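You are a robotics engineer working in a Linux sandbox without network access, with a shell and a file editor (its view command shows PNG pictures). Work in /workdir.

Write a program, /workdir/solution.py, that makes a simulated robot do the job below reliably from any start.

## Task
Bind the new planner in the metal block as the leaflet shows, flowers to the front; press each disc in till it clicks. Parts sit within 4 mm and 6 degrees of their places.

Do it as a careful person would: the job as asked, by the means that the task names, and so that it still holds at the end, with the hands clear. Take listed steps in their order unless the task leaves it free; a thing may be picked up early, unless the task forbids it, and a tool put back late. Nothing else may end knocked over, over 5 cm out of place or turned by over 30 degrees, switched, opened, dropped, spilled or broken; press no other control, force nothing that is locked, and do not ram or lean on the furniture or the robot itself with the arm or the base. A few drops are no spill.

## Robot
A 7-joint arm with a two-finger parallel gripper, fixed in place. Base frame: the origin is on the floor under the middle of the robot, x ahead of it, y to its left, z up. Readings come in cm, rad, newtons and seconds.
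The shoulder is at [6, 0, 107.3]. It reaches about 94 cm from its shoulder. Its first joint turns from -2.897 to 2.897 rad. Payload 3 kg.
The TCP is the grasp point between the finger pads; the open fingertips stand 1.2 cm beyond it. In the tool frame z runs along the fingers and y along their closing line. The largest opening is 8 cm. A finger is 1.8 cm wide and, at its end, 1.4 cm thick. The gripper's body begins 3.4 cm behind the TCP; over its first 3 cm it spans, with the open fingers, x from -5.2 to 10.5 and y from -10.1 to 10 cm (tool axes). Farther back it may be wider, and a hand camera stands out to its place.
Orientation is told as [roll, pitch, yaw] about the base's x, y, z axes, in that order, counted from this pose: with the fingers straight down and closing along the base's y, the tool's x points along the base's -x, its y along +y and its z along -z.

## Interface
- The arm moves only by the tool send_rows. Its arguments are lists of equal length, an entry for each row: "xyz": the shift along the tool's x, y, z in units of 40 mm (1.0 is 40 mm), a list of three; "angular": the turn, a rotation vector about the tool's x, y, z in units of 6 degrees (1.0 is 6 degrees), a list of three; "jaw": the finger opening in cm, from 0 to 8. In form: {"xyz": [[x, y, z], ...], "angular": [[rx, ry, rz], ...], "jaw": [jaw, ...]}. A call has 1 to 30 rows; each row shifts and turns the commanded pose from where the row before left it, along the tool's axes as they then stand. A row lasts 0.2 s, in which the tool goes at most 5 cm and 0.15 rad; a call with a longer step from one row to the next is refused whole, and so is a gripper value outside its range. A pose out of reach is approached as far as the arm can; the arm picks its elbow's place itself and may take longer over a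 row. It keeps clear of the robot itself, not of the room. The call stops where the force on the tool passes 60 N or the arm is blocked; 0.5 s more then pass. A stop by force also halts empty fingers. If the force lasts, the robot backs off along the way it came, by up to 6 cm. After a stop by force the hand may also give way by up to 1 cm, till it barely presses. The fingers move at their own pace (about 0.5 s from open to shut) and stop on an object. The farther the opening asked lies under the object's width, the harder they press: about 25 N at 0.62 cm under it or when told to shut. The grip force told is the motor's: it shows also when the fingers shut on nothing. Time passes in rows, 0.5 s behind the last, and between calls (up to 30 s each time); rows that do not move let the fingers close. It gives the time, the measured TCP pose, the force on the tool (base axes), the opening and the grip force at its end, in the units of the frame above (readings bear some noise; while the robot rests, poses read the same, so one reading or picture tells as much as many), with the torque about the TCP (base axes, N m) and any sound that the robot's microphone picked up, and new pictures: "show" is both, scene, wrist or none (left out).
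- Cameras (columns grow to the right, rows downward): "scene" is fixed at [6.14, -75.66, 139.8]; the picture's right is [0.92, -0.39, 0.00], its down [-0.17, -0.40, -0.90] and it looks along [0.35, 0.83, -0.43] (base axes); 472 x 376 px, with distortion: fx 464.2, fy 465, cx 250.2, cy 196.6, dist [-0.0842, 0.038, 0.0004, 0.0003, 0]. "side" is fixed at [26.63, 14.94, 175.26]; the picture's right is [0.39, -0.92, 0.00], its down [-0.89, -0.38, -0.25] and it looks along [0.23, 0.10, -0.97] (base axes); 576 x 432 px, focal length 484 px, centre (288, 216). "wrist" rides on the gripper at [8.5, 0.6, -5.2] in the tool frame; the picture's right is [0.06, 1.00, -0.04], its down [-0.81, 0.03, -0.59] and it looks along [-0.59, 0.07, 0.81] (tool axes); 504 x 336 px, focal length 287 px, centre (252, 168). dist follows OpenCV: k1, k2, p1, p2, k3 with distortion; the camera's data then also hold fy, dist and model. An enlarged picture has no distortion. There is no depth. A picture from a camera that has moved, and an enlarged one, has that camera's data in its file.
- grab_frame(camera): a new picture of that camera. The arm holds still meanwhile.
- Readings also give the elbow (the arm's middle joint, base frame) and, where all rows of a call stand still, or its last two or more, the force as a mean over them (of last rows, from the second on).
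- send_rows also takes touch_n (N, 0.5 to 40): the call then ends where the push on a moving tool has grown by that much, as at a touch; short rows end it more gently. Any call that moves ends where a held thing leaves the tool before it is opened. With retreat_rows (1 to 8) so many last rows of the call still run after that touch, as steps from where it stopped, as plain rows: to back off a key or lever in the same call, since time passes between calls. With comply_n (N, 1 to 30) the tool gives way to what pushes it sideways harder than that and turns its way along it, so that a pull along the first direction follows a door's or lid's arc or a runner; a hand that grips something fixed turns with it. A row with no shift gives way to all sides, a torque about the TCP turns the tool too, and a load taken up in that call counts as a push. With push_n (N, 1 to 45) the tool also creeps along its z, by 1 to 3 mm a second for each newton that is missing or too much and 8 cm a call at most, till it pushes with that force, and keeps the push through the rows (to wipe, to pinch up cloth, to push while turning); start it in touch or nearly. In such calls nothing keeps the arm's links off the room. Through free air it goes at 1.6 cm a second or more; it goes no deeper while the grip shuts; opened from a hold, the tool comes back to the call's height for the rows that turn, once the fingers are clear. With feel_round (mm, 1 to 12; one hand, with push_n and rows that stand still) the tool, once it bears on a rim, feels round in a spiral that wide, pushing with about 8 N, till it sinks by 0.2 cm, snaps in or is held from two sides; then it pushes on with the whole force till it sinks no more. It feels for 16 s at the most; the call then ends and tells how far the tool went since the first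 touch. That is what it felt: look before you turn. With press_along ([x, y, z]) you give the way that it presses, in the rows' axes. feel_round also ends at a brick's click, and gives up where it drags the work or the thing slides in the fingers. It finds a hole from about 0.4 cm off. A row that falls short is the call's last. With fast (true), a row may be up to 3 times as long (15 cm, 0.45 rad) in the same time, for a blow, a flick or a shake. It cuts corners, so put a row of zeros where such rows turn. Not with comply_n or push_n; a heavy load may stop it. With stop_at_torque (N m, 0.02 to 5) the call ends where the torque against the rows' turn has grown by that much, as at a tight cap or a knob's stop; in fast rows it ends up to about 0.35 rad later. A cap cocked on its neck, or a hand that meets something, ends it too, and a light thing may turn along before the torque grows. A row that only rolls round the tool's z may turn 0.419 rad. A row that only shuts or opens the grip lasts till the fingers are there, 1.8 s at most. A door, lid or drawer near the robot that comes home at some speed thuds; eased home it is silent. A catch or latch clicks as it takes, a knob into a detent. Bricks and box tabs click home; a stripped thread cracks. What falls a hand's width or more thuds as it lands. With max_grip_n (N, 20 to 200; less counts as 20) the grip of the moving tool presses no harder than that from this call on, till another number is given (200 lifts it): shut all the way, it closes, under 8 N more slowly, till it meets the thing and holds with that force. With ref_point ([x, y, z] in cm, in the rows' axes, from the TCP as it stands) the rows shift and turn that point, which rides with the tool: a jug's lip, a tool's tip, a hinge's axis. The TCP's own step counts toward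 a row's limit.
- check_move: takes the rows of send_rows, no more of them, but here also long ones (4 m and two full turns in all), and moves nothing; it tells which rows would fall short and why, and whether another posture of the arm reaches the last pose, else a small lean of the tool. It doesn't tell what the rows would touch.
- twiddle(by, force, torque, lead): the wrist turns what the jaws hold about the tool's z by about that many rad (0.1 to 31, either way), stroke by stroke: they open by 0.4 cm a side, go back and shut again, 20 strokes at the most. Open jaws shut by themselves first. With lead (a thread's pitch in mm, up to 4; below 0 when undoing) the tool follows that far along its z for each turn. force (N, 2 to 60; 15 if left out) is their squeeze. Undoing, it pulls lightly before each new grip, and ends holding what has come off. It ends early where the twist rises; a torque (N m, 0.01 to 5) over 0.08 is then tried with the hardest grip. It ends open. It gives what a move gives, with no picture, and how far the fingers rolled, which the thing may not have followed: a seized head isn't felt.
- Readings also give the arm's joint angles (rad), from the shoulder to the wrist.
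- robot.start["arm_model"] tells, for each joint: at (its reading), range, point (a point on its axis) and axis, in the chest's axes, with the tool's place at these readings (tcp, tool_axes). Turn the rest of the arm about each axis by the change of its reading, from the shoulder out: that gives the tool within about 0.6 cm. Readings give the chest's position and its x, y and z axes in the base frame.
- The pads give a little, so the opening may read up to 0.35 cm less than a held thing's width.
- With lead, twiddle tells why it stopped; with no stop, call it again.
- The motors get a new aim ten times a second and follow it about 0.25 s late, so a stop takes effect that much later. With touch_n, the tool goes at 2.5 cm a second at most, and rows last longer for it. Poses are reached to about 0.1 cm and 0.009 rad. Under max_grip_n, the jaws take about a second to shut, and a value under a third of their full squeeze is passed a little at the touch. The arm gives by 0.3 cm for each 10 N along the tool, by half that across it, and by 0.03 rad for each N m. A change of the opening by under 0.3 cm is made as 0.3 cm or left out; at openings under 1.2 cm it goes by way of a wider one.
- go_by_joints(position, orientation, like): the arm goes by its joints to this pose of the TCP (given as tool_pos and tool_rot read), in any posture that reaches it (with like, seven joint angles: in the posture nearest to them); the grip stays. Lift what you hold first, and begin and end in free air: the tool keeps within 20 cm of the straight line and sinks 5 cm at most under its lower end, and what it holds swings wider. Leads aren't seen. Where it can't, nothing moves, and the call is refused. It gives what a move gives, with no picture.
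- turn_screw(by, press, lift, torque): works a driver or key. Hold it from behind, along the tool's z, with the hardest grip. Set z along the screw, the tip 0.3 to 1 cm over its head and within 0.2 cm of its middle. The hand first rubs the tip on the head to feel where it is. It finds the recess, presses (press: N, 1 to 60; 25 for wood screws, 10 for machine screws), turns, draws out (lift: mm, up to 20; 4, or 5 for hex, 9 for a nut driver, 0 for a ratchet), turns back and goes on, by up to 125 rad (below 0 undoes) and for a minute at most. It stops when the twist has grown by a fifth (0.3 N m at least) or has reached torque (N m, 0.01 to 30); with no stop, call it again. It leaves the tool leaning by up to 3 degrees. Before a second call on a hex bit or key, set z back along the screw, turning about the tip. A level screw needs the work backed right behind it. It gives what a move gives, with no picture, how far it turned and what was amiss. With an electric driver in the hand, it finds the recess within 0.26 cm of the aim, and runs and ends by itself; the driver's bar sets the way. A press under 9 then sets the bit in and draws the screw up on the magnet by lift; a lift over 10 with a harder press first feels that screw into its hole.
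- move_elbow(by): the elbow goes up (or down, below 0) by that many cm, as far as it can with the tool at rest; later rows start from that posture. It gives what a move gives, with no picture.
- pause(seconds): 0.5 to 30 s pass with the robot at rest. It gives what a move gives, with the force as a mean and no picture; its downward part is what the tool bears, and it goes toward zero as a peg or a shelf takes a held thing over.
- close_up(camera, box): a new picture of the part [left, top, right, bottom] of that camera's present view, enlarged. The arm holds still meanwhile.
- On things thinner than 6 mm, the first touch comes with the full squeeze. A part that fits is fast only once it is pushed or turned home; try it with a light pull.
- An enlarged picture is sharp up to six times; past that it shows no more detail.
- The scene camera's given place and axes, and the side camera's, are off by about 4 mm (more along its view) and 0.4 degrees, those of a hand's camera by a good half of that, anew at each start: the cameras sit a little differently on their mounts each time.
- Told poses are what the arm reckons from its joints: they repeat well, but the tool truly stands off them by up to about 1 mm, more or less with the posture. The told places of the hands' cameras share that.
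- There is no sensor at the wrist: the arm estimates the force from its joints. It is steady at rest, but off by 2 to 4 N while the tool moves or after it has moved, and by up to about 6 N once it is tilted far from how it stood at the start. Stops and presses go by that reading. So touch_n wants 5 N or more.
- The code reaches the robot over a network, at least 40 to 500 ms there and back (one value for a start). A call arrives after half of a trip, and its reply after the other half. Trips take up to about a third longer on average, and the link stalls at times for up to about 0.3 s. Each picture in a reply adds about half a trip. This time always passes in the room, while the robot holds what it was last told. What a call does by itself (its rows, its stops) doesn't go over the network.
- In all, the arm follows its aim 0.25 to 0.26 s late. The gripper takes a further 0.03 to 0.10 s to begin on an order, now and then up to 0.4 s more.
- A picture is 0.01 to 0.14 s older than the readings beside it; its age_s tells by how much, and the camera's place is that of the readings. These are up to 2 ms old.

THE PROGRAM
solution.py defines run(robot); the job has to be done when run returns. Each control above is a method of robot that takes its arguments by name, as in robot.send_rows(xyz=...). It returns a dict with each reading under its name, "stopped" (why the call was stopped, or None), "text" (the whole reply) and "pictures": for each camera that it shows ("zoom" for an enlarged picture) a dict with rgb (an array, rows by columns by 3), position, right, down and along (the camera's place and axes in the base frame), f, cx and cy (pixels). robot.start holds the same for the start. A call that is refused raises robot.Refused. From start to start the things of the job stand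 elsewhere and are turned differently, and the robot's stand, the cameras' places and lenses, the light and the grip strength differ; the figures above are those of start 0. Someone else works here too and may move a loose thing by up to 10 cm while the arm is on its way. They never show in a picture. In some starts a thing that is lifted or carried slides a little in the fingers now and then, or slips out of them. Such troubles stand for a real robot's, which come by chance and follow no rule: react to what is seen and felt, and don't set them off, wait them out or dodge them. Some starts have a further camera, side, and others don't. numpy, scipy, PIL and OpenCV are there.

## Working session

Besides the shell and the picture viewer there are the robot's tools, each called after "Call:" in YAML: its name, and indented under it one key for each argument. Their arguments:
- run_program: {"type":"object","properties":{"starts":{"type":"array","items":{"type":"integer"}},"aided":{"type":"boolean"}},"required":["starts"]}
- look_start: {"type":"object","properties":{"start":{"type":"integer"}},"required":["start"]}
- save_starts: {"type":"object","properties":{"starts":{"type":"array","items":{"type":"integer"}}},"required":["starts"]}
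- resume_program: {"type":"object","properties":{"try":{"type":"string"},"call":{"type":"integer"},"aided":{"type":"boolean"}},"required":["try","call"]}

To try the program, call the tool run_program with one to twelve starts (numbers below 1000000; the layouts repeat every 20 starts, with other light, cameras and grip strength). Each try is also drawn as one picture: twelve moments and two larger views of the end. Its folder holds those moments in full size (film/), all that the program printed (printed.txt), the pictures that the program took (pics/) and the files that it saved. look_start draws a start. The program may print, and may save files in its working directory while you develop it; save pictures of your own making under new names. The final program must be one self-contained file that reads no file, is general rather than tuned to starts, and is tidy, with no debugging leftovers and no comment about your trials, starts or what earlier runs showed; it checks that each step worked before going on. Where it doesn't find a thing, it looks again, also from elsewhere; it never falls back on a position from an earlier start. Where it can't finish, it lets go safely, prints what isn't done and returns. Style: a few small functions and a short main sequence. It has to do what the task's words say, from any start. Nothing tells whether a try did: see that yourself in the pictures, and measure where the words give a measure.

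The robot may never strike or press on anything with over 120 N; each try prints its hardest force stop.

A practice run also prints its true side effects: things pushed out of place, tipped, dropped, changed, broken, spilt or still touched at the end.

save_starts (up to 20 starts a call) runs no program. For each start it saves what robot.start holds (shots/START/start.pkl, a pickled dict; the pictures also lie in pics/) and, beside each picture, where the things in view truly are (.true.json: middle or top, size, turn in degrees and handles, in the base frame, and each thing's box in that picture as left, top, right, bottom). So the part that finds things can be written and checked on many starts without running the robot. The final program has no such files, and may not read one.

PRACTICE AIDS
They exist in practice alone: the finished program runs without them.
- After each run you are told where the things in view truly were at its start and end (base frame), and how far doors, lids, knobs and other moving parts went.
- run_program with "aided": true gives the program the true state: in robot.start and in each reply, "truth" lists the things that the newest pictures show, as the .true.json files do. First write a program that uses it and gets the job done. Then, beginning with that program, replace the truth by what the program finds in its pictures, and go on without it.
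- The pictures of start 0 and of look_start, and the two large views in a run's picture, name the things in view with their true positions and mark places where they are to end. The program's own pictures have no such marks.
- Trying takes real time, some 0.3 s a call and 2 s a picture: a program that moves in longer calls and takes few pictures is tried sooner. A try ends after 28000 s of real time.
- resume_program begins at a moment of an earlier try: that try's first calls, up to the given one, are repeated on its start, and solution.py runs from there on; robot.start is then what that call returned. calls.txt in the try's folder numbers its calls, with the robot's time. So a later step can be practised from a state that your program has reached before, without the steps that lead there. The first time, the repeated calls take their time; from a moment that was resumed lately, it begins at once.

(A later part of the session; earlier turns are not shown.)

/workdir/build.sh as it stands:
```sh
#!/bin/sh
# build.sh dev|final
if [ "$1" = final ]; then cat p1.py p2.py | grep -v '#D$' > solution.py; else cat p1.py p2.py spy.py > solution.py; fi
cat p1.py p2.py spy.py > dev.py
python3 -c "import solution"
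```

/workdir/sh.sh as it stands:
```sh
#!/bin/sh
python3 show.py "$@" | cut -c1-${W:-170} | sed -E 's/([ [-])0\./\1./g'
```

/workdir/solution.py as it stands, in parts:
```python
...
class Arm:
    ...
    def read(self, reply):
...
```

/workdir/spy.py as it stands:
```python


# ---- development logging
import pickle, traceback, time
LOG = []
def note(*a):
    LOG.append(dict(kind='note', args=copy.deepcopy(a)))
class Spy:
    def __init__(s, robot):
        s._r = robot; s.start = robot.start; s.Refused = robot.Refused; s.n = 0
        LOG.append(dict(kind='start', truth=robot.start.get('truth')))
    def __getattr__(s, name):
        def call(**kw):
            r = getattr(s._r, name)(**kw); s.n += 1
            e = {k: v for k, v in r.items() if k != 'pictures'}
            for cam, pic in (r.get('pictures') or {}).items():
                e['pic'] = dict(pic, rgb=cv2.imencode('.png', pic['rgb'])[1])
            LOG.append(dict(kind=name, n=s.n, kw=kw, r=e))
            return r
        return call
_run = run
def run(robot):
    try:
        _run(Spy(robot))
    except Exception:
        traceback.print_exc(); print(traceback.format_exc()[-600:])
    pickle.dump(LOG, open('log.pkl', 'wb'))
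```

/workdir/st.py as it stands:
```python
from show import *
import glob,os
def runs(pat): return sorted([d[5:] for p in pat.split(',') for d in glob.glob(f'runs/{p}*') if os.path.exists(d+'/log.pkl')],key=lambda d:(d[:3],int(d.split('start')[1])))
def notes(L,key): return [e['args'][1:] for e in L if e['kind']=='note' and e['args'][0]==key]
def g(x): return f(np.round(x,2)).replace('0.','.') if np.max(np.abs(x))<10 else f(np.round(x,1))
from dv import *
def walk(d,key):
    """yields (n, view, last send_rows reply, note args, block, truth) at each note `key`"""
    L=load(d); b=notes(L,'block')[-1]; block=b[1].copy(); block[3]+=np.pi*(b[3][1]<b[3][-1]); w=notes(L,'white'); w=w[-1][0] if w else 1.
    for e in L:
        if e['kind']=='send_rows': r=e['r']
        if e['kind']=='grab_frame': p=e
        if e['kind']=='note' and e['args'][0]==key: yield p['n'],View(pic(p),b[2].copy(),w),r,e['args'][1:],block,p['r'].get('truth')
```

```bash
cd /workdir && ./sh.sh 061_start278 0 200 | cut -c1-170 | head -70; python3 ev.py 061; cp p2.py p2_061.py
```

```text
0 block 1 [35.772 44.054 80.05 .811 . 1.056] [-.124 .323 -.817 .004 .003 -.004] {-1:0 1:1}
0 DISC gold -7.62
0 DISC gold -2.54
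0 DISC gold 2.54
0 DISC gold 7.62
0 DISC red -5.08
0 DISC red .
6 holder 1. [54.117 17.001 76.647 5.339 . 1.056]
6 vivid 2.417
9 check block 1. [-.053 -.09 .] .001
22 settled [.041 -.047 -.041] .001
23   > 757.3 [59.87, 9.02, 81.01] [-.003, -.005, .625] F [-1.0, -1.5, 2.7] w .39 ["stopped in row 23: the force on the tool changed by as much as was asked; the comma
30 holder 1. [54.132 16.947 76.656 5.339 . 1.056]
30 vivid 10.218
34 rolled .786 -.19 [59.585 9.088 77.607 5.339 . 1.056]
38 pre disc 1.
43 settled [.016 -.003 -.021] .003
50 check block 1. [-.051 -.097 .] .001
54 settled [.034 -.037 -.011] .
55   > 807.4 [35.83, 44.01, 91.58] [-.002, -.002, 2.382] F [.1, -1.1, 1.6] w .39 ["stopped in row 21: the force on the tool changed by as much as was asked; the comma
55 touch False [.039 -.02 -.059]
56   > 808.7 [35.8, 43.99, 91.57] [-.017, -.004, 2.383] F [.9, -1.1, 26.6] w .39 ['heard: snap']
56 load 26.6 .01
59 DISC red 5.08
65 holder 1. [54.167 16.924 76.664 5.34 . 1.056]
65 vivid 2.461
65 vivid 2.139
65 vivid 13.034
69 rolled .643 .191 [56.214 14.424 77.614 5.34 . 1.056]
73 pre disc 1.
75 settled [-.006 .008 -.013] -.005
81   > 849.7 [39.82, 37.33, 103.69] [.002, .005, 2.232] F [-.6, -.6, .4] w .0 ['heard: thud', 'stopped in row 13: the held thing left the tool; the commanded pose i
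87 holder 1. [54.146 16.958 76.667 5.34 . 1.056]
87 vivid 2.323
87 vivid 2.209
87 vivid 2.023
87 vivid 1.388
87 vivid 2.233
87 vivid 2.85
87 vivid 2.616
87 guess red seat 0 0 None
96 guess red seat 52 .73 [53.901 16.906 76.572 2.199 . 1.]
101 holder 1. [54.159 16.967 76.641 5.339 . 1.056]
101 vivid 2.614
101 vivid 2.461
101 vivid 2.095
101 vivid 1.517
101 vivid 2.
101 vivid 2.575
101 vivid 2.742
112 guess red seat 58 .698 [54.082 17.101 76.572 2.199 . 1.]
117 holder 1. [54.147 16.943 76.65 5.34 . 1.056]
117 vivid 2.198
117 vivid 1.964
117 vivid 1.913
117 vivid 1.296
117 vivid 1.763
117 vivid 2.401
117 vivid 2.586
117 guess missing disc 0 .938 [37.477 35.193 75.172 . . 1.]
121 flat 1. [37.477 35.193 75.172 . . 1.056] [37.66 35.26 75.172 . . 1.062]
126 settled [.009 -.004 .002] -.004
127   > 933.6 [37.66, 35.28, 75.94] [.002, -.002, 2.244] F [-.6, -1.1, 2.7] w 5.6 ["stopped in row 12: the force on the tool changed by as much as was asked; the comma
128 rim 0 [-.009 . -.95]
140 settled [-.022 -.036 -.012] -.004
140 tip
141 upright
148 holder 1. [54.141 17.031 76.669 5.345 . 1.056]
148 vivid 2.303
152 settled [.013 .011 .006] -.002
061_start278  reLEFT@81(t+7.5 z+24) thud@81
```

```bash
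cd /workdir && ./build.sh final && wc solution.py && grep -n "note(\|#D\|truth\|open(" solution.py; awk 'length>116{print FILENAME": "FNR}' solution.py; python3 -m pyflakes solution.py 2>&1 | head; python3 - <<'EOF'
import ast,re
s=open('/workdir/solution.py').read(); t=ast.parse(s)
names=[n.name for n in ast.walk(t) if isinstance(n,(ast.FunctionDef,ast.ClassDef))]+[x.id for n in t.body if isinstance(n,ast.Assign) for x in ast.walk(n) if isinstance(x,ast.Name) and isinstance(x.ctx,ast.Store)]
print([n for n in names if len(re.findall(r'\b'+n+r'\b',s))<2])
EOF
sed -n 1,400p solution.py
```

```text
 1062  6454 50175 solution.py
python3.13: No module named pyflakes
['run']
"""Binds a disc-bound planner: five pages go into the block's slots, seven discs into their notches.

Everything is found with the hand camera. Lengths are in cm. A pose is [x, y, z, yaw, pitch, scale]
of the middle of a thing's top; the sizes below hold at scale 1, and the scale is measured.
"""
import copy
from contextlib import suppress
from itertools import product

import cv2
import numpy as np
from scipy.ndimage import gaussian_filter1d, maximum_filter1d
from scipy.optimize import least_squares
from scipy.spatial.transform import Rotation

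X, Y, Z, YAW, PITCH, SCALE = range(6)
UP = np.array([0.0, 0.0, 1.0])

BLOCK = (22.0, 9.0, 5.0)                  # length, width, height
HOLDER = (22.4, 6.4, 1.8)
COVER = (19.0, 0.3, 12.4)
SECTION = (17.8, 0.5, 11.7)
DISC = 4.4
SLOTS = (1.55, 0.82, 0.0, -0.82, -1.55)   # across the block, from the back to the front
NOTCHES = 2.54 * np.arange(-3, 4)         # along a page
NOTCH_WIDTH = 0.58
SEATS = 3.1 * np.arange(-3, 4)            # along the disc holder
DISC_RISE = 0.9                           # a seated disc's middle over the holder or the pages
RACK_FLOOR = 0.6                          # a page's foot over the table, in the rack
SPINE = 8.0                               # the seated pages' top over the block

# In the leaflet's order: the pages with their hues, then the discs with their notches.
PAGE_HUES = {"back cover": 268, "blue section": 220, "yellow section": 50, "pink section": 0, "front cover": 168}
DISCS = [("gold", notch) for notch in NOTCHES[0::2]] + [("red", notch) for notch in NOTCHES[1::2]]


# ---------------------------------------------------------------- geometry

def heading(yaw):
    return np.array([np.cos(yaw), np.sin(yaw), 0.0])


def wrap(angle, period=2 * np.pi):
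    return (angle + period / 2) % period - period / 2


def turn(yaw, pitch=0.0):
    return Rotation.from_euler("yz", [pitch, yaw]).as_matrix()


def place(pose, points):
    """Points of a thing, in the base frame."""
    return pose[:3] + pose[SCALE] * np.asarray(points, float) @ turn(pose[YAW], pose[PITCH]).T


def shifted(pose, offset):
    return np.r_[place(pose, offset), pose[YAW:]]


def gaps(pose, size, points):
    """The level distances from a box to these points."""
    local = ((points - pose[:3]) @ turn(pose[YAW]))[:, :2]
    return np.linalg.norm(np.maximum(abs(local) - np.multiply(size[:2], pose[SCALE] / 2), 0), axis=1)


def grid(xs, ys, zs=0.0):
    return np.stack(np.meshgrid(xs, ys, zs), -1).squeeze()


def page_size(name):
    return COVER if "cover" in name else SECTION


def outline(*lines):
    """Short pieces (middle, end, is a bright ridge) of lines (from, to, pieces, is a bright ridge)."""
    rows = [np.r_[p + (q - p) / 2, q, ridge] for a, b, count, ridge in lines
            for p, q in zip(np.linspace(a, b, count + 1), np.linspace(a, b, count + 1)[1:])]
    return np.array(rows)


def box_lines(size, eye=(0, 0)):
    """A box's four sides against the table: at its top, or at its foot where they face the eye."""
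    x, y, height = size[X] / 2, size[Y] / 2, size[Z]
    return ([(*grid([0.3 - x, x - 0.3], s * y, -height * (s * eye[Y] > y)), 14, False) for s in (-1, 1)]
            + [(*grid(s * x, [0.3 - y, y - 0.3], -height * (s * eye[X] > x)), 10, False) for s in (-1, 1)])


def silhouette(view, pose, size):
    return view, outline(*box_lines(size, (view.position - pose[:3]) @ turn(pose[YAW])))


def teeth(size):
    """Where each tooth of a page's notched edge begins and ends."""
    sides = np.r_[-size[X] / 2, NOTCHES - NOTCH_WIDTH / 2, NOTCHES + NOTCH_WIDTH / 2, size[X] / 2]
    return np.sort(sides).reshape(-1, 2)


def page_face(size):
    """The edges of a page that show from its -y side; at a section's top, those of its white leaves."""
    sides, y = teeth(size).ravel(), size[Y] / 2
    tops, pieces = ([y], 2) if size == COVER else ([-0.17, 0.2], 1)
    return outline(*[((x, -y, -0.2), (x, -y, -1.1), 1, False) for x in sides[1:-1]],
                   *[((x, -y, -0.2), (x, -y, -3.2), 4, False) for x in sides[[0, -1]]],
                   *[((a + 0.2, s, 0), (b - 0.2, s, 0), pieces, False) for a, b in teeth(size) for s in tops])


def page_top(size):
    """The edges of a page that show from above."""
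    y = size[Y] / 2
    return outline(*[((a + 0.2, s, 0), (b - 0.2, s, 0), 2, False) for a, b in teeth(size) for s in (-y, y)],
                   *[((x, -0.7 * y, 0), (x, 0.7 * y, 0), 2, False) for x in teeth(size).ravel()])


def rim(angles):
    """Points on an upright disc's rim, counted from its top."""
    return DISC / 2 * np.c_[0 * angles, np.sin(angles), np.cos(angles)]


STACK = grid([-9.7, 9.7], [-1.9, 1.9], [0, SPINE + 0.2])   # the corners of the pages in the block
BLOCK_OUTLINE = outline(*box_lines(BLOCK), *[((-8.5, y, 0), (8.5, y, 0), 8, True)
                                             for y in (-1.23, -0.41, 0.41, 1.23)])
BLOCK_SIDES = outline(*box_lines(BLOCK)[:2])
BLOCK_ENDS = outline(*[(*grid(x * BLOCK[X] / 2, [2.6 * y, 4.3 * y]), 3, False) for x in (-1, 1) for y in (-1, 1)])
DISC_FLANKS = outline(*[(*rim(side * np.r_[a, a + 0.12]), 1, False)
                        for side in (-1, 1) for a in np.arange(0.8, 1.6, 0.12)])
FLAT_DISC = outline(*[(*0.97 * rim(np.r_[a, a + 0.2])[:, ::-1], 1, False) for a in np.arange(0, 6.2, 0.2)])


# ---------------------------------------------------------------- pictures

class View:
    """A hand-camera picture. `mount` corrects the camera's told place and axes."""

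    def __init__(self, picture, mount, white=1.0):
        self.rgb = np.ascontiguousarray(picture["rgb"] / white, np.float32)
        self.position = np.array(picture["position"], float)
        self.axes = np.column_stack([picture[k] for k in ("right", "down", "along")])
        self.focal = picture["f"]
        self.centre = np.array([picture["cx"], picture["cy"]]) - 0.5
        self.mount = mount

    def project(self, points):
        seen = (points - self.position) @ self.axes - self.mount[:3]
        seen = seen @ Rotation.from_rotvec(self.mount[3:]).as_matrix()
        return seen[..., :2] / np.maximum(seen[..., 2:], 0.1) * self.focal + self.centre

    def altered(self, **changes):
        view = copy.copy(self)
        vars(view).update(changes)
        return view

    def without(self, corners):
        """This view with a box blanked out."""
        hull = cv2.convexHull(self.project(corners.reshape(-1, 3)).astype(np.int32))
        return self.altered(rgb=cv2.fillConvexPoly(self.rgb.copy(), hull, (np.nan,) * 3))

    def pixels(self, where):
        """Colours at picture coordinates; NaN outside the picture."""
        flat = where.reshape(len(where), -1, 2).astype(np.float32)
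        colours = cv2.remap(self.rgb, flat, None, cv2.INTER_LINEAR, borderValue=(np.nan,) * 3)
        return colours.reshape(where.shape[:-1] + (3,))

    def colours(self, pose, points):
        return self.pixels(self.project(place(pose, points)))

    def colour(self, pose, points):
        colours = self.colours(pose, points).reshape(-1, 3)
        return np.ma.median(np.ma.masked_invalid(colours), 0).filled(0)

    def frame(self, height, yaw=0.0):
        """The level pose at this height that the camera looks at."""
        along = self.axes[:, 2]
        return np.r_[self.position + along * (height - self.position[Z]) / along[Z], yaw, 0, 1]


def find_edges(view, pose, model, reach):
    """For each piece of the model: the sharpest edge within `reach` pixels, its normal, and if there is one."""
    middle = view.project(place(pose, model[:, :3]))
    along = view.project(place(pose, model[:, 3:6])) - middle
    normal = along[:, ::-1] * [1, -1] / np.linalg.norm(along, axis=1, keepdims=True)
    steps = np.arange(-reach - 3, reach + 3.1, 0.5)
    profile = view.pixels(middle[:, None, None] + steps[:, None, None] * normal[:, None, None]
                          + np.linspace(-1, 1, 9)[:, None] * along[:, None, None]).mean(2)
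    ridge = model[:, 6] > 0
    sharp = np.linalg.norm(gaussian_filter1d(profile, 1.5, axis=1, order=1), axis=2)
    sharp[ridge] = -3 * gaussian_filter1d(profile[ridge].mean(2), 2.2, axis=1, order=2) * (reach <= 2)
    inside = np.isfinite(profile).all((1, 2))
    sharp = np.nan_to_num(sharp)
    index = sharp[:, 6:-6].argmax(1) + 6
    before, peak, after = (sharp[np.arange(len(index)), index + k] for k in (-1, 0, 1))
    offset = steps[index] + 0.25 * np.clip((before - after) / np.minimum(before - 2 * peak + after, -1e-6), -1, 1)
    found = inside & (peak >= np.maximum(before, after)) & (peak > 1.0)
    return middle + offset[:, None] * normal, normal, found, inside


def fit(sights, pose, slack, reaches=(6, 3, 2, 2), mount_slack=0.0):
    """Lays a thing's edges onto pictures; a sight is (view, model). The pose may change by about `slack`,
    the camera's mount by about `mount_slack`. Returns the share of edges that agree in the poorer
    sights, and the pose."""
    mount = sights[0][0].mount
    start = np.r_[pose, mount]
    slack = np.r_[slack, np.broadcast_to(mount_slack, 6)]
    spread = np.diag(slack)[:, slack > 0]
    change = np.zeros(spread.shape[1])

    def misses(change):
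        state = start + spread @ change
        mount[:] = state[6:]
        return [((view.project(place(state[:6], model[:, :3])) - at) * normal).sum(1)[found]
                for (view, model), (at, normal, found, _) in zip(sights, edges)]

    def costs(change, soft):
        return np.r_[soft * np.arctan(np.concatenate(misses(change)) / soft), 0.5 * change]

    for reach in reaches:
        edges = [find_edges(view, pose, model, reach) for view, model in sights]
        change = least_squares(costs, change, args=(max(0.6, reach / 5),)).x
        pose = (start + spread @ change)[:6]
    shares = [np.sum(abs(miss) < 1.2) / max(inside.sum(), len(inside) / 4)
              for miss, (*_, inside) in zip(misses(change), edges)]
    return sorted(shares)[len(shares) // 3], pose


def best(scored):
    return max(scored, key=lambda item: item[0], default=(0, None))


def find_bar(view, height, weights, inner, outer):
    """The (contrast, pose) at which a mix of log colours is highest in all inner boxes against all outer
    ones. A box is (x, y, length, width) and stands for its mirror images too."""
    cell, peaks = 0.4, []
    cells = grid(*[np.arange(-55, 55, cell)] * 2)

    def means(plan, boxes):
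        for x, y, *size in boxes:
            counts = [int(extent / cell) | 1 for extent in size]
            mean = cv2.sepFilter2D(plan, -1, *[np.full(n, 1 / n) for n in counts])
            for dx, dy in {(x, y), (-x, y), (x, -y), (-x, -y)}:
                yield np.roll(mean, (round(dy / cell), round(dx / cell)), (0, 1))

    for yaw in np.radians(np.arange(0, 180, 3)):
        frame = view.frame(height, yaw)
        plan = np.log(view.colours(frame, cells) + 10) @ np.float32(weights)
        contrast = np.nan_to_num(np.min(list(means(plan, inner)), 0) - np.max(list(means(plan, outer)), 0))
        contrast = cv2.GaussianBlur(contrast, (0, 0), 1)
        peaks.append((contrast.max(), shifted(frame, cells.reshape(-1, 3)[contrast.argmax()])))
    return best(peaks)


def spot_block(view, table):
    """Fine dark lines in a plain frame."""
    lines = view.altered(rgb=cv2.morphologyEx(view.rgb, cv2.MORPH_BLACKHAT, np.ones((5, 5))))
    return find_bar(lines, table + BLOCK[Z], (0.33, 0.33, 0.33), [(0, 0, 5, 3), (6.5, 0, 5, 3)],
                    [(0, 3.2, 6, 1), (6.5, 3.2, 6, 1), (10.4, 0, 1, 6)])


def edge_plan(view, pose, cells):
    """For these cells of a plane: near 1 on an edge along its y, near -1 on an edge along its x."""
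    plan = cv2.GaussianBlur(np.log(view.colours(pose, cells) + 20), (0, 0), 0.7)
    across, along = (np.nan_to_num(np.linalg.norm(g, axis=2)) for g in np.gradient(plan, axis=(0, 1)))
    return (along - across) / (along + across + 0.03)


def spot_moved_block(views, last):
    """The pose near the last one that best shows the block's sides and corners; pages may hide the rest."""
    cells, peaks = grid(*[np.arange(-192, 192) / 8] * 2), []
    x, y = np.abs(np.meshgrid(np.arange(-88, 89) / 8, np.arange(-36, 37) / 8))
    border = 3.0 * (x == BLOCK[X] / 2) * (y > 2.8) - (y == BLOCK[Y] / 2)
    near = np.linalg.norm(cells, axis=2) < 13
    for yaw in last[YAW] + np.radians(np.arange(-30, 31)):
        pose = np.r_[last[:3], yaw, last[PITCH:]]
        score = near * cv2.filter2D(sum(edge_plan(view, pose, cells) for view in views), -1, border)
        peaks.append((score.max(), shifted(pose, cells.reshape(-1, 3)[score.argmax()])))
    return best(peaks)[1]


def fit_block(views, pose):
    sights = list(product([view.without(place(pose, STACK)) for view in views], (BLOCK_SIDES, BLOCK_ENDS)))
    return fit(sights, pose, [0.5, 0.5, 0, 0.03, 0, 0], (3, 2, 2))


def label_brightness(view, block, side):
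    """The middle of a flank against its ends; the front's label is dark."""
    middle, ends = (view.colour(block, grid(xs, side * BLOCK[Y] / 2, [-3, -2.5, -2])).sum()
                    for xs in (np.arange(-4, 4.1, 0.5), [-8, -7, 7, 8]))
    return middle / (ends + 1)


def spot_holder(view, table):
    """A dark, reddish bar."""
    return find_bar(view, table + HOLDER[Z], (1, -1.5, -0.5), [(0, 0, 7, 5.4), (7.6, 0, 6, 5.4)],
                    [(0, 5.2, 7, 2), (7.6, 5.2, 6, 2), (13.2, 0, 2, 6)])


def hue_saturation(colours):
    """Hues in degrees, and saturations from 0 to 1."""
    hsv = cv2.cvtColor(np.nan_to_num(colours).reshape(1, -1, 3).astype(np.float32) + 5, cv2.COLOR_RGB2HSV)
    return np.moveaxis(hsv.reshape(colours.shape)[..., :2], -1, 0)


def spot_rack(view, table, block):
    """The (area, pose) of the largest patch of cool colours, the covers', away from the block."""
    frame, cells = view.frame(table + 9), grid(*[np.arange(-55, 55, 0.5)] * 2)
    rest = view.without(place(block, grid([-11, 11], [-3, 3], [0, SPINE + 1])))
    hue, saturation = hue_saturation(rest.colours(frame, cells))
    cool = (abs(hue - 215) < 75) & (saturation > 0.25)
    area = cv2.GaussianBlur(cool.astype(np.float32), (0, 0), 12)
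    return area.max(), shifted(frame, cells.reshape(-1, 3)[area.argmax()])


def notched_edges(view, frame, size, yaws):
    """Poses near `frame` at which the picture looks most like the top of a page: [(score, pose)]."""
    cell, peaks = 0.1, []
    cells = grid(np.arange(-19, 19, cell), np.arange(-17, 17, cell))
    xs = np.arange(-110, 111) * cell
    comb = np.exp(-((xs[:, None] - teeth(size).ravel()) / 0.13) ** 2 / 2).max(1)
    comb = comb / comb.sum() - (comb < 0.1) / np.sum(comb < 0.1)
    for yaw in yaws:
        pose = np.r_[frame[:3], yaw, frame[PITCH:]]
        cuts = cv2.sepFilter2D(edge_plan(view, pose, cells), -1, comb, np.full(7, 1 / 7))
        scores = cuts.max(1)
        for row in np.flatnonzero((scores == maximum_filter1d(scores, 31)) & (scores > 0.12)):
            peaks.append((scores[row], shifted(pose, cells[row, cuts[row].argmax()])))
    kept = []
    for score, pose in sorted(peaks, key=lambda peak: -peak[0]):
        if all(abs((pose - other)[:3] @ heading(other[YAW] + np.pi / 2)) > 2.5 for _, other in kept):
            kept.append((score, pose))
    return kept[:7]


def fit_face(view, size, pose, alongs=(0,), acrosses=(-0.3, 0, 0.3, 0.6)):
    starts = [shifted(pose, [x, y, 0]) for x, y in product(alongs, acrosses)]
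    return best(fit([(view, page_face(size))], start, [0.5, 0.5, 0.05, 0.02, 0, 0], (4, 2, 2)) for start in starts)


def page_name(view, size, pose):
    """Which page has the colour of these teeth."""
    hue, saturation = hue_saturation(view.colour(pose, grid(NOTCHES[1:] - 1.27, -size[Y] / 2, [-0.3, -0.6, -0.9])))
    name = min(PAGE_HUES, key=lambda name: abs(wrap(PAGE_HUES[name] - hue, 360)))
    return name if page_size(name) == size and saturation > 0.15 else None


def shows_flowers(view, pose):
    """Whether the front cover's -y side has other colours than its own."""
    face = grid(np.arange(-7, 7, 0.2), -COVER[Y] / 2, np.arange(-7, -2, 0.2))
    hue, saturation = hue_saturation(view.colours(pose, face))
    return np.mean((abs(hue - PAGE_HUES["front cover"]) > 50) & (saturation > 0)) > 0.1


def read_rack(view, rack, names):
    """The poses of these pages in the rack, by name. `rack` is a guess, on the table."""
    found = []
    for size in (COVER, SECTION):
        tops = shifted(rack, [0, 0, RACK_FLOOR + size[Z]])
        for score, guess in notched_edges(view, tops, size, rack[YAW] + np.radians(np.arange(-4, 5))):
            share, pose = fit_face(view, size, guess)
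            if share > 0.5 and score + share > 1.0:
                found.append((score + share, page_name(view, size, pose), pose))
    return {name: pose for _, name, pose in sorted(found, key=lambda page: page[0]) if name in names}


def fit_holder(view, pose):
    dimmed = view.altered(rgb=view.rgb / 5)   # so that faint edges don't count
    starts = [shifted(pose, [x, y, 0]) for x, y in product(np.linspace(-1.8, 1.8, 7), (-0.6, 0, 0.6))]
    return best(fit([silhouette(dimmed, pose, HOLDER)], start, [1, 1, 0.05, 0.05, 0, 0], (5, 3, 2))
                for start in starts)


def read_seat(views, holder, seat):
    """What this seat of the holder shows: gold, red or, if it is hardly more vivid than the wood, empty."""
    crowns = foot = wood = 0
    for view in views:
        eye = (view.position - holder[:3]) @ turn(holder[YAW])
        crown = [seat, 0, DISC_RISE] + 0.98 * rim(np.arctan2(eye[Y], eye[Z]) + np.linspace(-0.9, 0.9, 11))
        crowns += np.array([view.colour(holder, crown + [lean, 0, 0]) for lean in (0, -0.25, 0.25, -0.5, 0.5)])
        foot += view.colour(holder, grid(seat, np.linspace(-1.5, 1.5, 11)))
        wood += view.colour(holder, grid(SEATS, -2.7))
    vivid = (np.ptp(crowns[0]) + 3 * np.ptp(foot)) / np.ptp(wood)
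    hue = wrap(hue_saturation(max(crowns, key=np.ptp))[0], 360)
    return "empty" if vivid < 3.6 else "gold" if hue > 22 else "red"


def spot_flat_disc(view, table):
    """The (share, pose) of the circle of a disc's size that has edges along the largest share of it."""
    frame, cells = view.frame(table + 0.4), grid(*[np.arange(-250, 250) / 5] * 2)
    plan = cv2.GaussianBlur(np.log(view.colours(frame, cells) + 20), (0, 0), 0.7)
    across, along = np.nan_to_num(np.gradient(plan, axis=(0, 1)))
    edges = np.sum((along + 1j * across) ** 2, 2)   # squared, so that opposite directions count alike
    spokes = grid(*[np.arange(-12, 13) / 5] * 2) @ [1, 1j, 0]
    ring = spokes ** 2 * (abs(abs(spokes) - DISC / 2) < 0.15)
    shares = sum(cv2.filter2D(part(edges / (abs(edges) + 4e-4)), -1, part(ring / abs(ring).sum()))
                 for part in (np.real, np.imag))
    return shares.max(), shifted(frame, cells.reshape(-1, 3)[shares.argmax()])


# ---------------------------------------------------------------- the arm

SHOULDER = np.array([6.0, 0.0, 107.3])
ARM_LENGTH = 71.5                         # from the shoulder to the wrist, nearly stretched
TOOL_AXES = np.diag([-1.0, 1.0, -1.0])    # in the hand's forward, left and up
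```

Call:
run_program:
  starts: [352,353,354,355,356,357,358,359,360,361,362,363]

```text
start 352: the program ran to its end; ended at 665 s after 441 calls; force stops 0; side effects: none; picture: runs/062_start352/film.png
truly, at the start (base frame, cm): binding block middle [38.3, 55.2, 77.0], turned 53.0 degrees; front cover middle [16.4, 72.4, 81.1], turned -50.0 degrees; pink section middle [19.4, 74.9, 80.8], turned -50.0 degrees; yellow section middle [10.6, 67.5, 80.8], turned 130.0 degrees; blue section middle [22.3, 77.4, 80.8], turned -50.0 degrees; back cover middle [13.4, 69.9, 81.1], turned -50.0 degrees; binding disc middle [57.0, 46.0, 77.2], turned 114.0 degrees; binding disc middle [60.5, 37.8, 77.2], turned 111.0 degrees; binding disc middle [58.1, 43.3, 77.2], turned 114.0 degrees; binding disc middle [61.7, 35.1, 77.2], turned -66.0 degrees; binding disc middle [64.1, 29.6, 77.2], turned -66.0 degrees; binding disc middle [59.3, 40.5, 77.2], turned -66.0 degrees; binding disc middle [62.9, 32.4, 77.2], turned -66.0 degrees
truly, at the end (base frame, cm): binding block middle [38.3, 55.2, 77.0], turned 53.0 degrees; front cover middle [39.5, 54.3, 81.1], turned 53.0 degrees; pink section middle [39.0, 54.7, 81.4], turned -127.0 degrees; yellow section middle [38.3, 55.2, 81.4], turned 53.0 degrees; blue section middle [37.7, 55.7, 81.4], turned -127.0 degrees; back cover middle [37.1, 56.1, 81.1], turned -127.0 degrees; binding disc middle [42.7, 61.0, 87.9], turned -127.0 degrees; binding disc middle [38.3, 55.2, 87.9], turned -127.0 degrees; binding disc middle [39.8, 57.1, 87.9], turned -127.0 degrees; binding disc middle [35.4, 51.3, 87.9], turned 53.0 degrees; binding disc middle [33.9, 49.3, 87.9], turned 53.0 degrees; binding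 disc middle [41.2, 59.1, 87.9], turned 53.0 degrees; binding disc middle [36.9, 53.2, 87.9], turned 53.0 degrees; leaflet middle [65.3, 67.8, 87.4], turned -33.0 degrees; page rack middle [16.3, 72.3, 76.2], turned -50.0 degrees; disc rack middle [60.5, 37.8, 75.4], turned -66.0 degrees

start 353: the program ran to its end; ended at 863 s after 440 calls; force stops 0; side effects: none; picture: runs/062_start353/film.png
truly, at the start (base frame, cm): binding block middle [73.4, 21.4, 76.6], turned 105.0 degrees; front cover middle [66.2, 48.3, 80.6], turned -85.0 degrees; pink section middle [69.9, 48.7, 80.3], turned -85.0 degrees; yellow section middle [58.8, 47.7, 80.3], turned 95.0 degrees; blue section middle [73.6, 49.0, 80.3], turned -85.0 degrees; back cover middle [62.4, 48.0, 80.6], turned -85.0 degrees; binding disc middle [72.7, -5.5, 76.8], turned 134.0 degrees; binding disc middle [68.7, -1.4, 76.8], turned 134.0 degrees; binding disc middle [64.7, 2.7, 76.8], turned 134.0 degrees; binding disc middle [62.7, 4.8, 76.8], turned 134.0 degrees; binding disc middle [66.7, 0.7, 76.8], turned 134.0 degrees; binding disc middle [74.7, -7.6, 76.8], turned 134.0 degrees; binding disc middle [70.7, -3.5, 76.8], turned -47.0 degrees
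truly, at the end (base frame, cm): binding block middle [73.4, 21.4, 76.6], turned 105.0 degrees; front cover middle [74.8, 21.8, 80.6], turned 105.0 degrees; pink section middle [74.1, 21.6, 81.0], turned -75.0 degrees; yellow section middle [73.4, 21.4, 81.0], turned 105.0 degrees; blue section middle [72.7, 21.2, 81.0], turned -75.0 degrees; back cover middle [72.0, 21.1, 80.6], turned -75.0 degrees; binding disc middle [75.3, 14.6, 87.2], turned 106.0 degrees; binding disc middle [73.4, 21.4, 87.2], turned 105.0 degrees; binding disc middle [71.5, 28.2, 87.2], turned 106.0 degrees; binding disc middle [72.2, 26.0, 87.2], turned 105.0 degrees; binding disc middle [72.8, 23.7, 87.2], turned 106.0 degrees; binding disc middle [74.7, 16.9, 87.2], turned 105.0 degrees; binding disc middle [74.0, 19.2, 87.2], turned -74.0 degrees; leaflet middle [94.3, 34.5, 86.6], turned -72.0 degrees; page rack middle [65.1, 48.1, 75.9], turned -87.0 degrees; disc rack middle [68.7, -1.4, 75.2], turned -46.0 degrees

start 354: the program ran to its end; ended at 611 s after 428 calls; force stops 0; side effects: none; picture: runs/062_start354/film.png
truly, at the start (base frame, cm): binding block middle [32.3, 48.6, 76.2], turned -137.0 degrees; front cover middle [16.7, 69.1, 80.5], turned -62.0 degrees; pink section middle [23.8, 72.8, 80.1], turned 118.0 degrees; yellow section middle [9.8, 65.5, 80.1], turned 118.0 degrees; blue section middle [20.3, 71.0, 80.1], turned 118.0 degrees; back cover middle [13.2, 67.2, 80.5], turned -62.0 degrees; binding disc middle [44.5, 42.3, 76.4], turned 158.0 degrees; binding disc middle [55.8, 37.9, 76.4], turned -19.0 degrees; binding disc middle [47.3, 41.2, 76.4], turned 158.0 degrees; binding disc middle [58.7, 36.7, 76.4], turned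 158.0 degrees; binding disc middle [50.2, 40.1, 76.4], turned 158.0 degrees; binding disc middle [61.5, 35.6, 76.4], turned 158.0 degrees; binding disc middle [53.0, 39.0, 76.4], turned 158.0 degrees; disc rack middle [53.0, 39.0, 74.7], turned -22.0 degrees
truly, at the end (base frame, cm): binding block middle [32.3, 48.6, 76.2], turned -137.0 degrees; front cover middle [31.3, 49.7, 80.5], turned -137.0 degrees; pink section middle [31.8, 49.2, 80.8], turned 43.0 degrees; yellow section middle [32.4, 48.6, 80.8], turned 43.0 degrees; blue section middle [32.9, 48.0, 80.8], turned 43.0 degrees; back cover middle [33.5, 47.4, 80.5], turned -137.0 degrees; binding disc middle [26.9, 43.5, 87.5], turned -137.0 degrees; binding disc middle [28.7, 45.2, 87.5], turned 43.0 degrees; binding disc middle [30.6, 46.9, 87.5], turned -137.0 degrees; binding disc middle [32.4, 48.6, 87.5], turned -137.0 degrees; binding disc middle [34.2, 50.3, 87.5], turned -137.0 degrees; binding disc middle [36.1, 52.0, 87.5], turned -137.0 degrees; binding disc middle [37.9, 53.7, 87.5], turned -137.0 degrees; disc rack middle [53.0, 39.0, 74.7], turned -21.0 degrees; page rack middle [16.9, 69.2, 75.4], turned -63.0 degrees; leaflet middle [57.0, 74.7, 87.9], turned -44.0 degrees

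start 355: the program ran to its end; ended at 1020 s after 603 calls; force stops 0; side effects: none; picture: runs/062_start355/film.png
truly, at the start (base frame, cm): binding block middle [43.6, 56.0, 75.6], turned 45.0 degrees; front cover middle [24.0, 69.7, 79.8], turned -60.0 degrees; pink section middle [34.4, 75.7, 79.5], turned 120.0 degrees; yellow section middle [20.7, 67.8, 79.5], turned 120.0 degrees; blue section middle [30.9, 73.8, 79.5], turned 120.0 degrees; back cover middle [27.4, 71.7, 79.8], turned -60.0 degrees; binding disc middle [48.3, 31.1, 75.8], turned 129.0 degrees; binding disc middle [54.1, 24.0, 75.8], turned 129.0 degrees; binding disc middle [50.2, 28.8, 75.8], turned 129.0 degrees; binding disc middle [58.0, 19.3, 75.8], turned 129.0 degrees; binding disc middle [56.0, 21.7, 75.8], turned 130.0 degrees; binding disc middle [59.9, 16.9, 75.8], turned 127.0 degrees; binding disc middle [52.2, 26.4, 75.8], turned -49.0 degrees; disc rack middle [54.1, 24.0, 74.0], turned -51.0 degrees
truly, at the end (base frame, cm): binding block middle [43.6, 56.0, 75.6], turned 45.0 degrees; front cover middle [44.8, 54.9, 79.8], turned 45.0 degrees; pink section middle [44.2, 55.5, 80.1], turned 45.0 degrees; yellow section middle [43.6, 56.1, 80.1], turned 45.0 degrees; blue section middle [43.1, 56.6, 80.1], turned 45.0 degrees; back cover middle [42.6, 57.1, 79.8], turned -135.0 degrees; binding disc middle [49.0, 61.4, 86.8], turned -135.0 degrees; binding disc middle [47.2, 59.6, 86.8], turned 45.0 degrees; binding disc middle [45.4, 57.9, 86.8], turned -135.0 degrees; binding disc middle [43.7, 56.1, 86.8], turned -135.0 degrees; binding disc middle [38.4, 50.8, 86.8], turned -135.0 degrees; binding disc middle [40.1, 52.5, 86.8],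 turned -135.0 degrees; binding disc middle [41.9, 54.3, 86.8], turned 45.0 degrees; leaflet middle [69.7, 67.3, 85.7], turned -56.0 degrees; page rack middle [27.5, 71.8, 74.8], turned -60.0 degrees
A red disc: it slipped from the fingers.
A red disc: it slipped from the fingers.

start 356: the program ran to its end; ended at 794 s after 442 calls; force stops 0; side effects: none; picture: runs/062_start356/film.png
truly, at the start (base frame, cm): binding block middle [33.9, 42.4, 76.5], turned 90.0 degrees; front cover middle [8.3, 62.7, 80.6], turned -56.0 degrees; pink section middle [14.8, 67.2, 80.3], turned 124.0 degrees; yellow section middle [11.6, 65.0, 80.3], turned -56.0 degrees; blue section middle [2.0, 58.4, 80.3], turned -56.0 degrees; back cover middle [5.1, 60.5, 80.6], turned -56.0 degrees; binding disc middle [54.1, 27.0, 76.7], turned -42.0 degrees; binding disc middle [56.4, 25.0, 76.7], turned -42.0 degrees; binding disc middle [47.5, 33.0, 76.7], turned 140.0 degrees; binding disc middle [45.3, 35.0, 76.7], turned -42.0 degrees; binding disc middle [58.6, 23.0, 76.7], turned -42.0 degrees; binding disc middle [49.7, 31.0, 76.7], turned -42.0 degrees; binding disc middle [51.9, 29.0, 76.7], turned 138.0 degrees; disc rack middle [51.9, 29.0, 74.9], turned -42.0 degrees; leaflet middle [50.2, 62.3, 87.3], turned -55.0 degrees
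truly, at the end (base frame, cm): binding block middle [33.9, 42.4, 76.5], turned 90.0 degrees; front cover middle [35.4, 42.4, 80.6], turned 90.0 degrees; pink section middle [34.7, 42.4, 81.0], turned 90.0 degrees; yellow section middle [33.9, 42.4, 81.0], turned -90.0 degrees; blue section middle [33.1, 42.4, 81.0], turned -90.0 degrees; back cover middle [32.3, 42.4, 80.6], turned -90.0 degrees; binding disc middle [33.9, 39.9, 87.5], turned 90.0 degrees; binding disc middle [33.9, 37.5, 87.5], turned 90.0 degrees; binding disc middle [33.9, 49.7, 87.5], turned -90.0 degrees; binding disc middle [33.9, 47.3, 87.5], turned 90.0 degrees; binding disc middle [33.9, 35.0, 87.5], turned 90.0 degrees; binding disc middle [33.9, 42.4, 87.5], turned 90.0 degrees; binding disc middle [33.9, 44.8, 87.5], turned -90.0 degrees; leaflet middle [50.2, 62.3, 87.3], turned -55.0 degrees; disc rack middle [51.9, 29.0, 74.9], turned -42.0 degrees; page rack middle [8.2, 62.7, 75.7], turned -56.0 degrees

start 357: the program ran to its end; ended at 100 s after 90 calls; force stops 0; side effects: none; picture: runs/062_start357/film.png
truly, at the start (base frame, cm): binding block middle [17.8, 56.1, 77.3], turned 38.0 degrees; front cover middle [2.2, 69.1, 81.7], turned -18.0 degrees; pink section middle [1.0, 65.3, 81.3], turned 162.0 degrees; yellow section middle [4.6, 76.9, 81.3], turned -18.0 degrees; blue section middle [5.8, 80.8, 81.3], turned -18.0 degrees; back cover middle [3.4, 72.9, 81.7], turned -18.0 degrees; binding disc middle [31.3, 47.1, 77.5], turned -34.0 degrees; binding disc middle [39.1, 41.8, 77.5], turned -34.0 degrees; binding disc middle [33.9, 45.4, 77.5], turned -34.0 degrees; binding disc middle [44.3, 38.3, 77.5], turned -34.0 degrees;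 binding disc middle [36.5, 43.6, 77.5], turned -35.0 degrees; binding disc middle [47.0, 36.6, 77.5], turned -34.0 degrees; binding disc middle [41.7, 40.1, 77.5], turned -34.0 degrees
truly, at the end (base frame, cm): binding block middle [17.8, 56.1, 77.3], turned 38.0 degrees; front cover middle [2.2, 69.1, 81.7], turned -18.0 degrees; pink section middle [1.0, 65.3, 81.3], turned 162.0 degrees; yellow section middle [4.6, 76.9, 81.3], turned -18.0 degrees; blue section middle [5.8, 80.8, 81.3], turned -18.0 degrees; back cover middle [3.4, 72.9, 81.7], turned -18.0 degrees; binding disc middle [31.3, 47.1, 77.5], turned -34.0 degrees; binding disc middle [39.1, 41.8, 77.5], turned -34.0 degrees; binding disc middle [33.9, 45.4, 77.5], turned -34.0 degrees; binding disc middle [44.3, 38.3, 77.5], turned -34.0 degrees; binding disc middle [36.5, 43.6, 77.5], turned -35.0 degrees; binding disc middle [47.0, 36.6, 77.5], turned -34.0 degrees; binding disc middle [41.7, 40.1, 77.5], turned -34.0 degrees
Stopped: the back cover was not found. Not done: back cover, blue section, yellow section, pink section, front cover, gold disc, gold disc, gold disc, gold disc, red disc, red disc, red disc.

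start 358: the program ran to its end; ended at 843 s after 486 calls; force stops 0; side effects: none; picture: runs/062_start358/film.png
truly, at the start (base frame, cm): binding block middle [35.7, 44.1, 77.4], turned 46.0 degrees; front cover middle [23.9, 74.0, 81.9], turned -51.0 degrees; pink section middle [27.3, 76.7, 81.5], turned -51.0 degrees; yellow section middle [17.5, 68.8, 81.5], turned 129.0 degrees; blue section middle [30.5, 79.4, 81.5], turned -51.0 degrees; back cover middle [20.7, 71.3, 81.9], turned -51.0 degrees; binding disc middle [48.5, 25.0, 77.6], turned -55.0 degrees; binding disc middle [56.1, 14.4, 77.6], turned -55.0 degrees; binding disc middle [50.4, 22.4, 77.6], turned -55.0 degrees; binding disc middle [58.0, 11.8, 77.6], turned -55.0 degrees; binding disc middle [52.3, 19.7, 77.6], turned -55.0 degrees; binding disc middle [59.9, 9.1, 77.6], turned -55.0 degrees; binding disc middle [54.2, 17.1, 77.6], turned -55.0 degrees; page rack middle [24.0, 74.1, 76.5], turned -51.0 degrees
truly, at the end (base frame, cm): binding block middle [35.7, 44.1, 77.4], turned 46.0 degrees; front cover middle [37.0, 42.9, 81.9], turned 46.0 degrees; pink section middle [36.3, 43.4, 82.3], turned -134.0 degrees; yellow section middle [35.7, 44.0, 82.3], turned 46.0 degrees; blue section middle [35.1, 44.6, 82.3], turned -134.0 degrees; back cover middle [34.5, 45.2, 81.9], turned -134.0 degrees; binding disc middle [41.2, 49.8, 89.4], turned 47.0 degrees; binding disc middle [39.4, 47.9, 89.4], turned 47.0 degrees; binding disc middle [37.5, 46.0, 89.4], turned 46.0 degrees; binding disc middle [35.7, 44.0, 89.4], turned 47.0 degrees; binding disc middle [33.8, 42.1, 89.4], turned 47.0 degrees; binding disc middle [32.0, 40.2, 89.4], turned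 47.0 degrees; binding disc middle [30.2, 38.3, 89.4], turned 46.0 degrees; leaflet middle [65.0, 65.5, 87.7], turned -50.0 degrees; page rack middle [23.4, 73.6, 76.5], turned -50.0 degrees; disc rack middle [54.1, 17.0, 75.7], turned -54.0 degrees

start 359: the program ran to its end; ended at 768 s after 440 calls; force stops 0; side effects: none; picture: runs/062_start359/film.png
truly, at the start (base frame, cm): binding block middle [24.2, 49.9, 75.8], turned 114.0 degrees; front cover middle [8.3, 71.5, 80.0], turned -55.0 degrees; pink section middle [14.9, 76.1, 79.7], turned 125.0 degrees; yellow section middle [1.9, 67.1, 79.7], turned 125.0 degrees; blue section middle [11.6, 73.8, 79.7], turned 125.0 degrees; back cover middle [5.0, 69.2, 80.0], turned -55.0 degrees; binding disc middle [49.8, 37.1, 76.0], turned -64.0 degrees; binding disc middle [44.4, 48.1, 76.0], turned -64.0 degrees; binding disc middle [51.1, 34.3, 76.0], turned -64.0 degrees; binding disc middle [52.5, 31.6, 76.0], turned 116.0 degrees; binding disc middle [47.1, 42.6, 76.0], turned 116.0 degrees; binding disc middle [45.7, 45.3, 76.0], turned -64.0 degrees; binding disc middle [48.4, 39.8, 76.0], turned 116.0 degrees; disc rack middle [48.4, 39.8, 74.2], turned -64.0 degrees
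truly, at the end (base frame, cm): binding block middle [24.2, 49.9, 75.8], turned 114.0 degrees; front cover middle [25.7, 50.6, 80.0], turned 114.0 degrees; pink section middle [24.9, 50.2, 80.4], turned 114.0 degrees; yellow section middle [24.1, 49.9, 80.4], turned 114.0 degrees; blue section middle [23.4, 49.6, 80.4], turned 114.0 degrees; back cover middle [22.8, 49.3, 80.0], turned -66.0 degrees; binding disc middle [25.1, 47.6, 87.0], turned 115.0 degrees; binding disc middle [22.0, 54.5, 87.0], turned 114.0 degrees; binding disc middle [27.2, 43.1, 87.0], turned 115.0 degrees; binding disc middle [26.2, 45.3, 87.0], turned -66.0 degrees; binding disc middle [21.0, 56.8, 87.0], turned -65.0 degrees; binding disc middle [24.1, 49.9, 87.0], turned 115.0 degrees; binding disc middle [23.1, 52.2, 87.0], turned -66.0 degrees; page rack middle [9.2, 72.2, 75.0], turned -55.0 degrees; leaflet middle [48.1, 74.6, 86.6], turned -64.0 degrees; disc rack middle [48.4, 39.8, 74.2], turned -64.0 degrees

start 360: the program ran to its end; ended at 693 s after 408 calls; force stops 0; side effects: none; picture: runs/062_start360/film.png
truly, at the start (base frame, cm): binding block middle [47.8, 27.5, 76.8], turned 27.0 degrees; front cover middle [49.0, 51.5, 81.1], turned -71.0 degrees; pink section middle [56.7, 54.2, 80.7], turned 109.0 degrees; yellow section middle [41.6, 49.0, 80.7], turned 109.0 degrees; blue section middle [52.9, 52.9, 80.7], turned 109.0 degrees; back cover middle [45.2, 50.2, 81.1], turned -71.0 degrees; binding disc middle [61.3, 9.8, 77.0], turned -124.0 degrees; binding disc middle [57.8, 4.7, 77.0], turned -124.0 degrees; binding disc middle [59.5, 7.2, 77.0], turned -124.0 degrees; binding disc middle [52.5, -3.0, 77.0], turned -124.0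 degrees; binding disc middle [54.3, -0.5, 77.0], turned -124.0 degrees; binding disc middle [50.8, -5.6, 77.0], turned -126.0 degrees; binding disc middle [56.0, 2.1, 77.0], turned -124.0 degrees; page rack middle [49.1, 51.6, 76.0], turned -71.0 degrees
truly, at the end (base frame, cm): binding block middle [47.8, 27.5, 76.8], turned 27.0 degrees; front cover middle [48.5, 26.1, 81.1], turned 27.0 degrees; pink section middle [48.2, 26.8, 81.4], turned 27.0 degrees; yellow section middle [47.8, 27.6, 81.4], turned 27.0 degrees; blue section middle [47.4, 28.3, 81.4], turned 27.0 degrees; back cover middle [47.1, 28.9, 81.1], turned -153.0 degrees; binding disc middle [54.6, 31.0, 88.2], turned 27.0 degrees; binding disc middle [52.3, 29.9, 88.2], turned 27.0 degrees; binding disc middle [50.1, 28.7, 88.2], turned 27.0 degrees; binding disc middle [47.8, 27.6, 88.2], turned 27.0 degrees; binding disc middle [41.0, 24.1, 88.2], turned 27.0 degrees; binding disc middle [43.3, 25.3, 88.2], turned 26.0 degrees; binding disc middle [45.5, 26.4, 88.2], turned 27.0 degrees; page rack middle [49.0, 51.5, 76.0], turned -71.0 degrees; disc rack middle [55.9, 2.2, 75.2], turned -124.0 degrees; leaflet middle [86.6, 19.2, 87.9], turned -88.0 degrees

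start 361: the program ran to its end; ended at 901 s after 455 calls; force stops 0; side effects: none; picture: runs/062_start361/film.png
truly, at the start (base frame, cm): binding block middle [55.2, 35.2, 75.7], turned 113.0 degrees; front cover middle [30.8, 53.2, 79.8], turned -59.0 degrees; pink section middle [40.8, 59.2, 79.5], turned 121.0 degrees; yellow section middle [37.5, 57.2, 79.5], turned 121.0 degrees; blue section middle [27.6, 51.3, 79.5], turned 121.0 degrees; back cover middle [34.1, 55.2, 79.8], turned -59.0 degrees; binding disc middle [55.5, 1.5, 75.9], turned 104.0 degrees; binding disc middle [53.7, 7.1, 75.9], turned -74.0 degrees; binding disc middle [51.3, 15.7, 75.9], turned -74.0 degrees; binding disc middle [54.7, 4.3, 75.9], turned -73.0 degrees; binding disc middle [50.5, 18.5, 75.9], turned 106.0 degrees; binding disc middle [52.2, 12.9, 75.9], turned -74.0 degrees; binding disc middle [52.9, 10.0, 75.9], turned -74.0 degrees; page rack middle [34.2, 55.2, 74.9], turned -59.0 degrees; leaflet middle [72.0, 56.7, 87.5], turned -55.0 degrees; disc rack middle [53.0, 10.0, 74.2], turned -74.0 degrees
truly, at the end (base frame, cm): binding block middle [55.2, 35.2, 75.7], turned 113.0 degrees; front cover middle [56.7, 35.9, 79.8], turned 113.0 degrees; pink section middle [55.9, 35.5, 80.1], turned 114.0 degrees; yellow section middle [55.2, 35.2, 80.1], turned 113.0 degrees; blue section middle [54.5, 34.9, 80.1], turned 113.0 degrees; back cover middle [53.9, 34.6, 79.8], turned -67.0 degrees; binding disc middle [58.1, 28.5, 86.6], turned 114.0 degrees; binding disc middle [55.2, 35.2, 86.6], turned -66.0 degrees; binding disc middle [54.2, 37.5, 86.6], turned -66.0 degrees; binding disc middle [57.1, 30.8, 86.6], turned -66.0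 degrees; binding disc middle [52.3, 41.9, 86.6], turned 114.0 degrees; binding disc middle [53.2, 39.7, 86.6], turned -66.0 degrees; binding disc middle [56.1, 33.0, 86.6], turned -66.0 degrees; leaflet middle [72.0, 56.7, 87.5], turned -55.0 degrees; page rack middle [33.9, 55.1, 74.9], turned -58.0 degrees; disc rack middle [53.0, 10.0, 74.2], turned -74.0 degrees

start 362: the program ran to its end; ended at 752 s after 441 calls; force stops 0; side effects: none; picture: runs/062_start362/film.png
truly, at the start (base frame, cm): binding block middle [38.2, 48.1, 76.1], turned 12.0 degrees; front cover middle [24.2, 74.9, 80.6], turned -10.0 degrees; pink section middle [22.7, 66.7, 80.2], turned -10.0 degrees; yellow section middle [25.7, 83.3, 80.2], turned -10.0 degrees; blue section middle [24.9, 79.1, 80.2], turned 170.0 degrees; back cover middle [23.4, 70.7, 80.6], turned -10.0 degrees; binding disc middle [62.9, 39.3, 76.3], turned -74.0 degrees; binding disc middle [66.5, 26.7, 76.3], turned -74.0 degrees; binding disc middle [63.8, 36.2, 76.3], turned -74.0 degrees; binding disc middle [67.3, 23.6, 76.3], turned -74.0 degrees; binding disc middle [64.7, 33.0, 76.3], turned -74.0 degrees; binding disc middle [68.2, 20.4, 76.3], turned -74.0 degrees; binding disc middle [65.6, 29.9, 76.3], turned -74.0 degrees
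truly, at the end (base frame, cm): binding block middle [38.2, 48.1, 76.1], turned 12.0 degrees; front cover middle [38.5, 46.6, 80.6], turned 12.0 degrees; pink section middle [38.3, 47.3, 81.0], turned -168.0 degrees; yellow section middle [38.2, 48.2, 81.0], turned -168.0 degrees; blue section middle [38.0, 49.0, 81.0], turned 12.0 degrees; back cover middle [37.8, 49.7, 80.6], turned -168.0 degrees; binding disc middle [46.0, 49.8, 88.1], turned 13.0 degrees; binding disc middle [43.4, 49.3, 88.1], turned 12.0 degrees; binding disc middle [40.8, 48.7, 88.1], turned 12.0 degrees; binding disc middle [38.2, 48.2, 88.1], turned 12.0 degrees; binding disc middle [35.5, 47.6, 88.1], turned 12.0 degrees; binding disc middle [32.9, 47.0, 88.1], turned 13.0 degrees; binding disc middle [30.3, 46.5, 88.1], turned 12.0 degrees; disc rack middle [65.4, 29.8, 74.4], turned -74.0 degrees; leaflet middle [76.1, 64.3, 87.2], turned -48.0 degrees; page rack middle [24.0, 74.1, 75.2], turned -10.0 degrees

start 363: the program ran to its end; ended at 828 s after 457 calls; force stops 0; side effects: none; picture: runs/062_start363/film.png
truly, at the start (base frame, cm): binding block middle [30.0, 75.0, 76.0], turned 173.0 degrees; front cover middle [-0.9, 67.6, 80.2], turned 0.0 degrees; pink section middle [-0.9, 71.6, 79.9], turned 0.0 degrees; yellow section middle [-0.9, 75.5, 79.9], turned 0.0 degrees; blue section middle [-1.0, 59.9, 79.9], turned 180.0 degrees; back cover middle [-1.0, 63.7, 80.2], turned 0.0 degrees; binding disc middle [35.4, 52.8, 76.2], turned 176.0 degrees; binding disc middle [41.4, 52.4, 76.2], turned 176.0 degrees; binding disc middle [38.4, 52.6, 76.2], turned 176.0 degrees; binding disc middle [50.4, 51.8, 76.2], turned 176.0 degrees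; binding disc middle [47.4, 52.0, 76.2], turned -2.0 degrees; binding disc middle [44.4, 52.2, 76.2], turned -4.0 degrees; binding disc middle [53.4, 51.6, 76.2], turned -4.0 degrees; page rack middle [-0.9, 67.7, 75.3], turned 0.0 degrees
truly, at the end (base frame, cm): binding block middle [30.0, 75.0, 76.0], turned 173.0 degrees; front cover middle [30.2, 76.5, 80.2], turned 173.0 degrees; pink section middle [30.1, 75.9, 80.6], turned -7.0 degrees; yellow section middle [30.0, 75.0, 80.6], turned -7.0 degrees; blue section middle [29.9, 74.3, 80.6], turned 173.0 degrees; back cover middle [29.8, 73.5, 80.2], turned -7.0 degrees; binding disc middle [22.7, 76.0, 87.1], turned 173.0 degrees; binding disc middle [25.1, 75.6, 87.1], turned 173.0 degrees; binding disc middle [27.6, 75.3, 87.1], turned 173.0 degrees; binding disc middle [35.0, 74.4, 87.1], turned 173.0 degrees; binding disc middle [32.5, 74.7, 87.1], turned -7.0 degrees; binding disc middle [30.0, 75.0, 87.1], turned -7.0 degrees; binding disc middle [37.4, 74.1, 87.1], turned -7.0 degrees; leaflet middle [33.4, 99.9, 87.8], turned 5.0 degrees; page rack middle [-0.9, 67.7, 75.3], turned 0.0 degrees; disc rack middle [44.4, 52.2, 74.5], turned -4.0 degrees
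A red disc: it slipped from the fingers.
```

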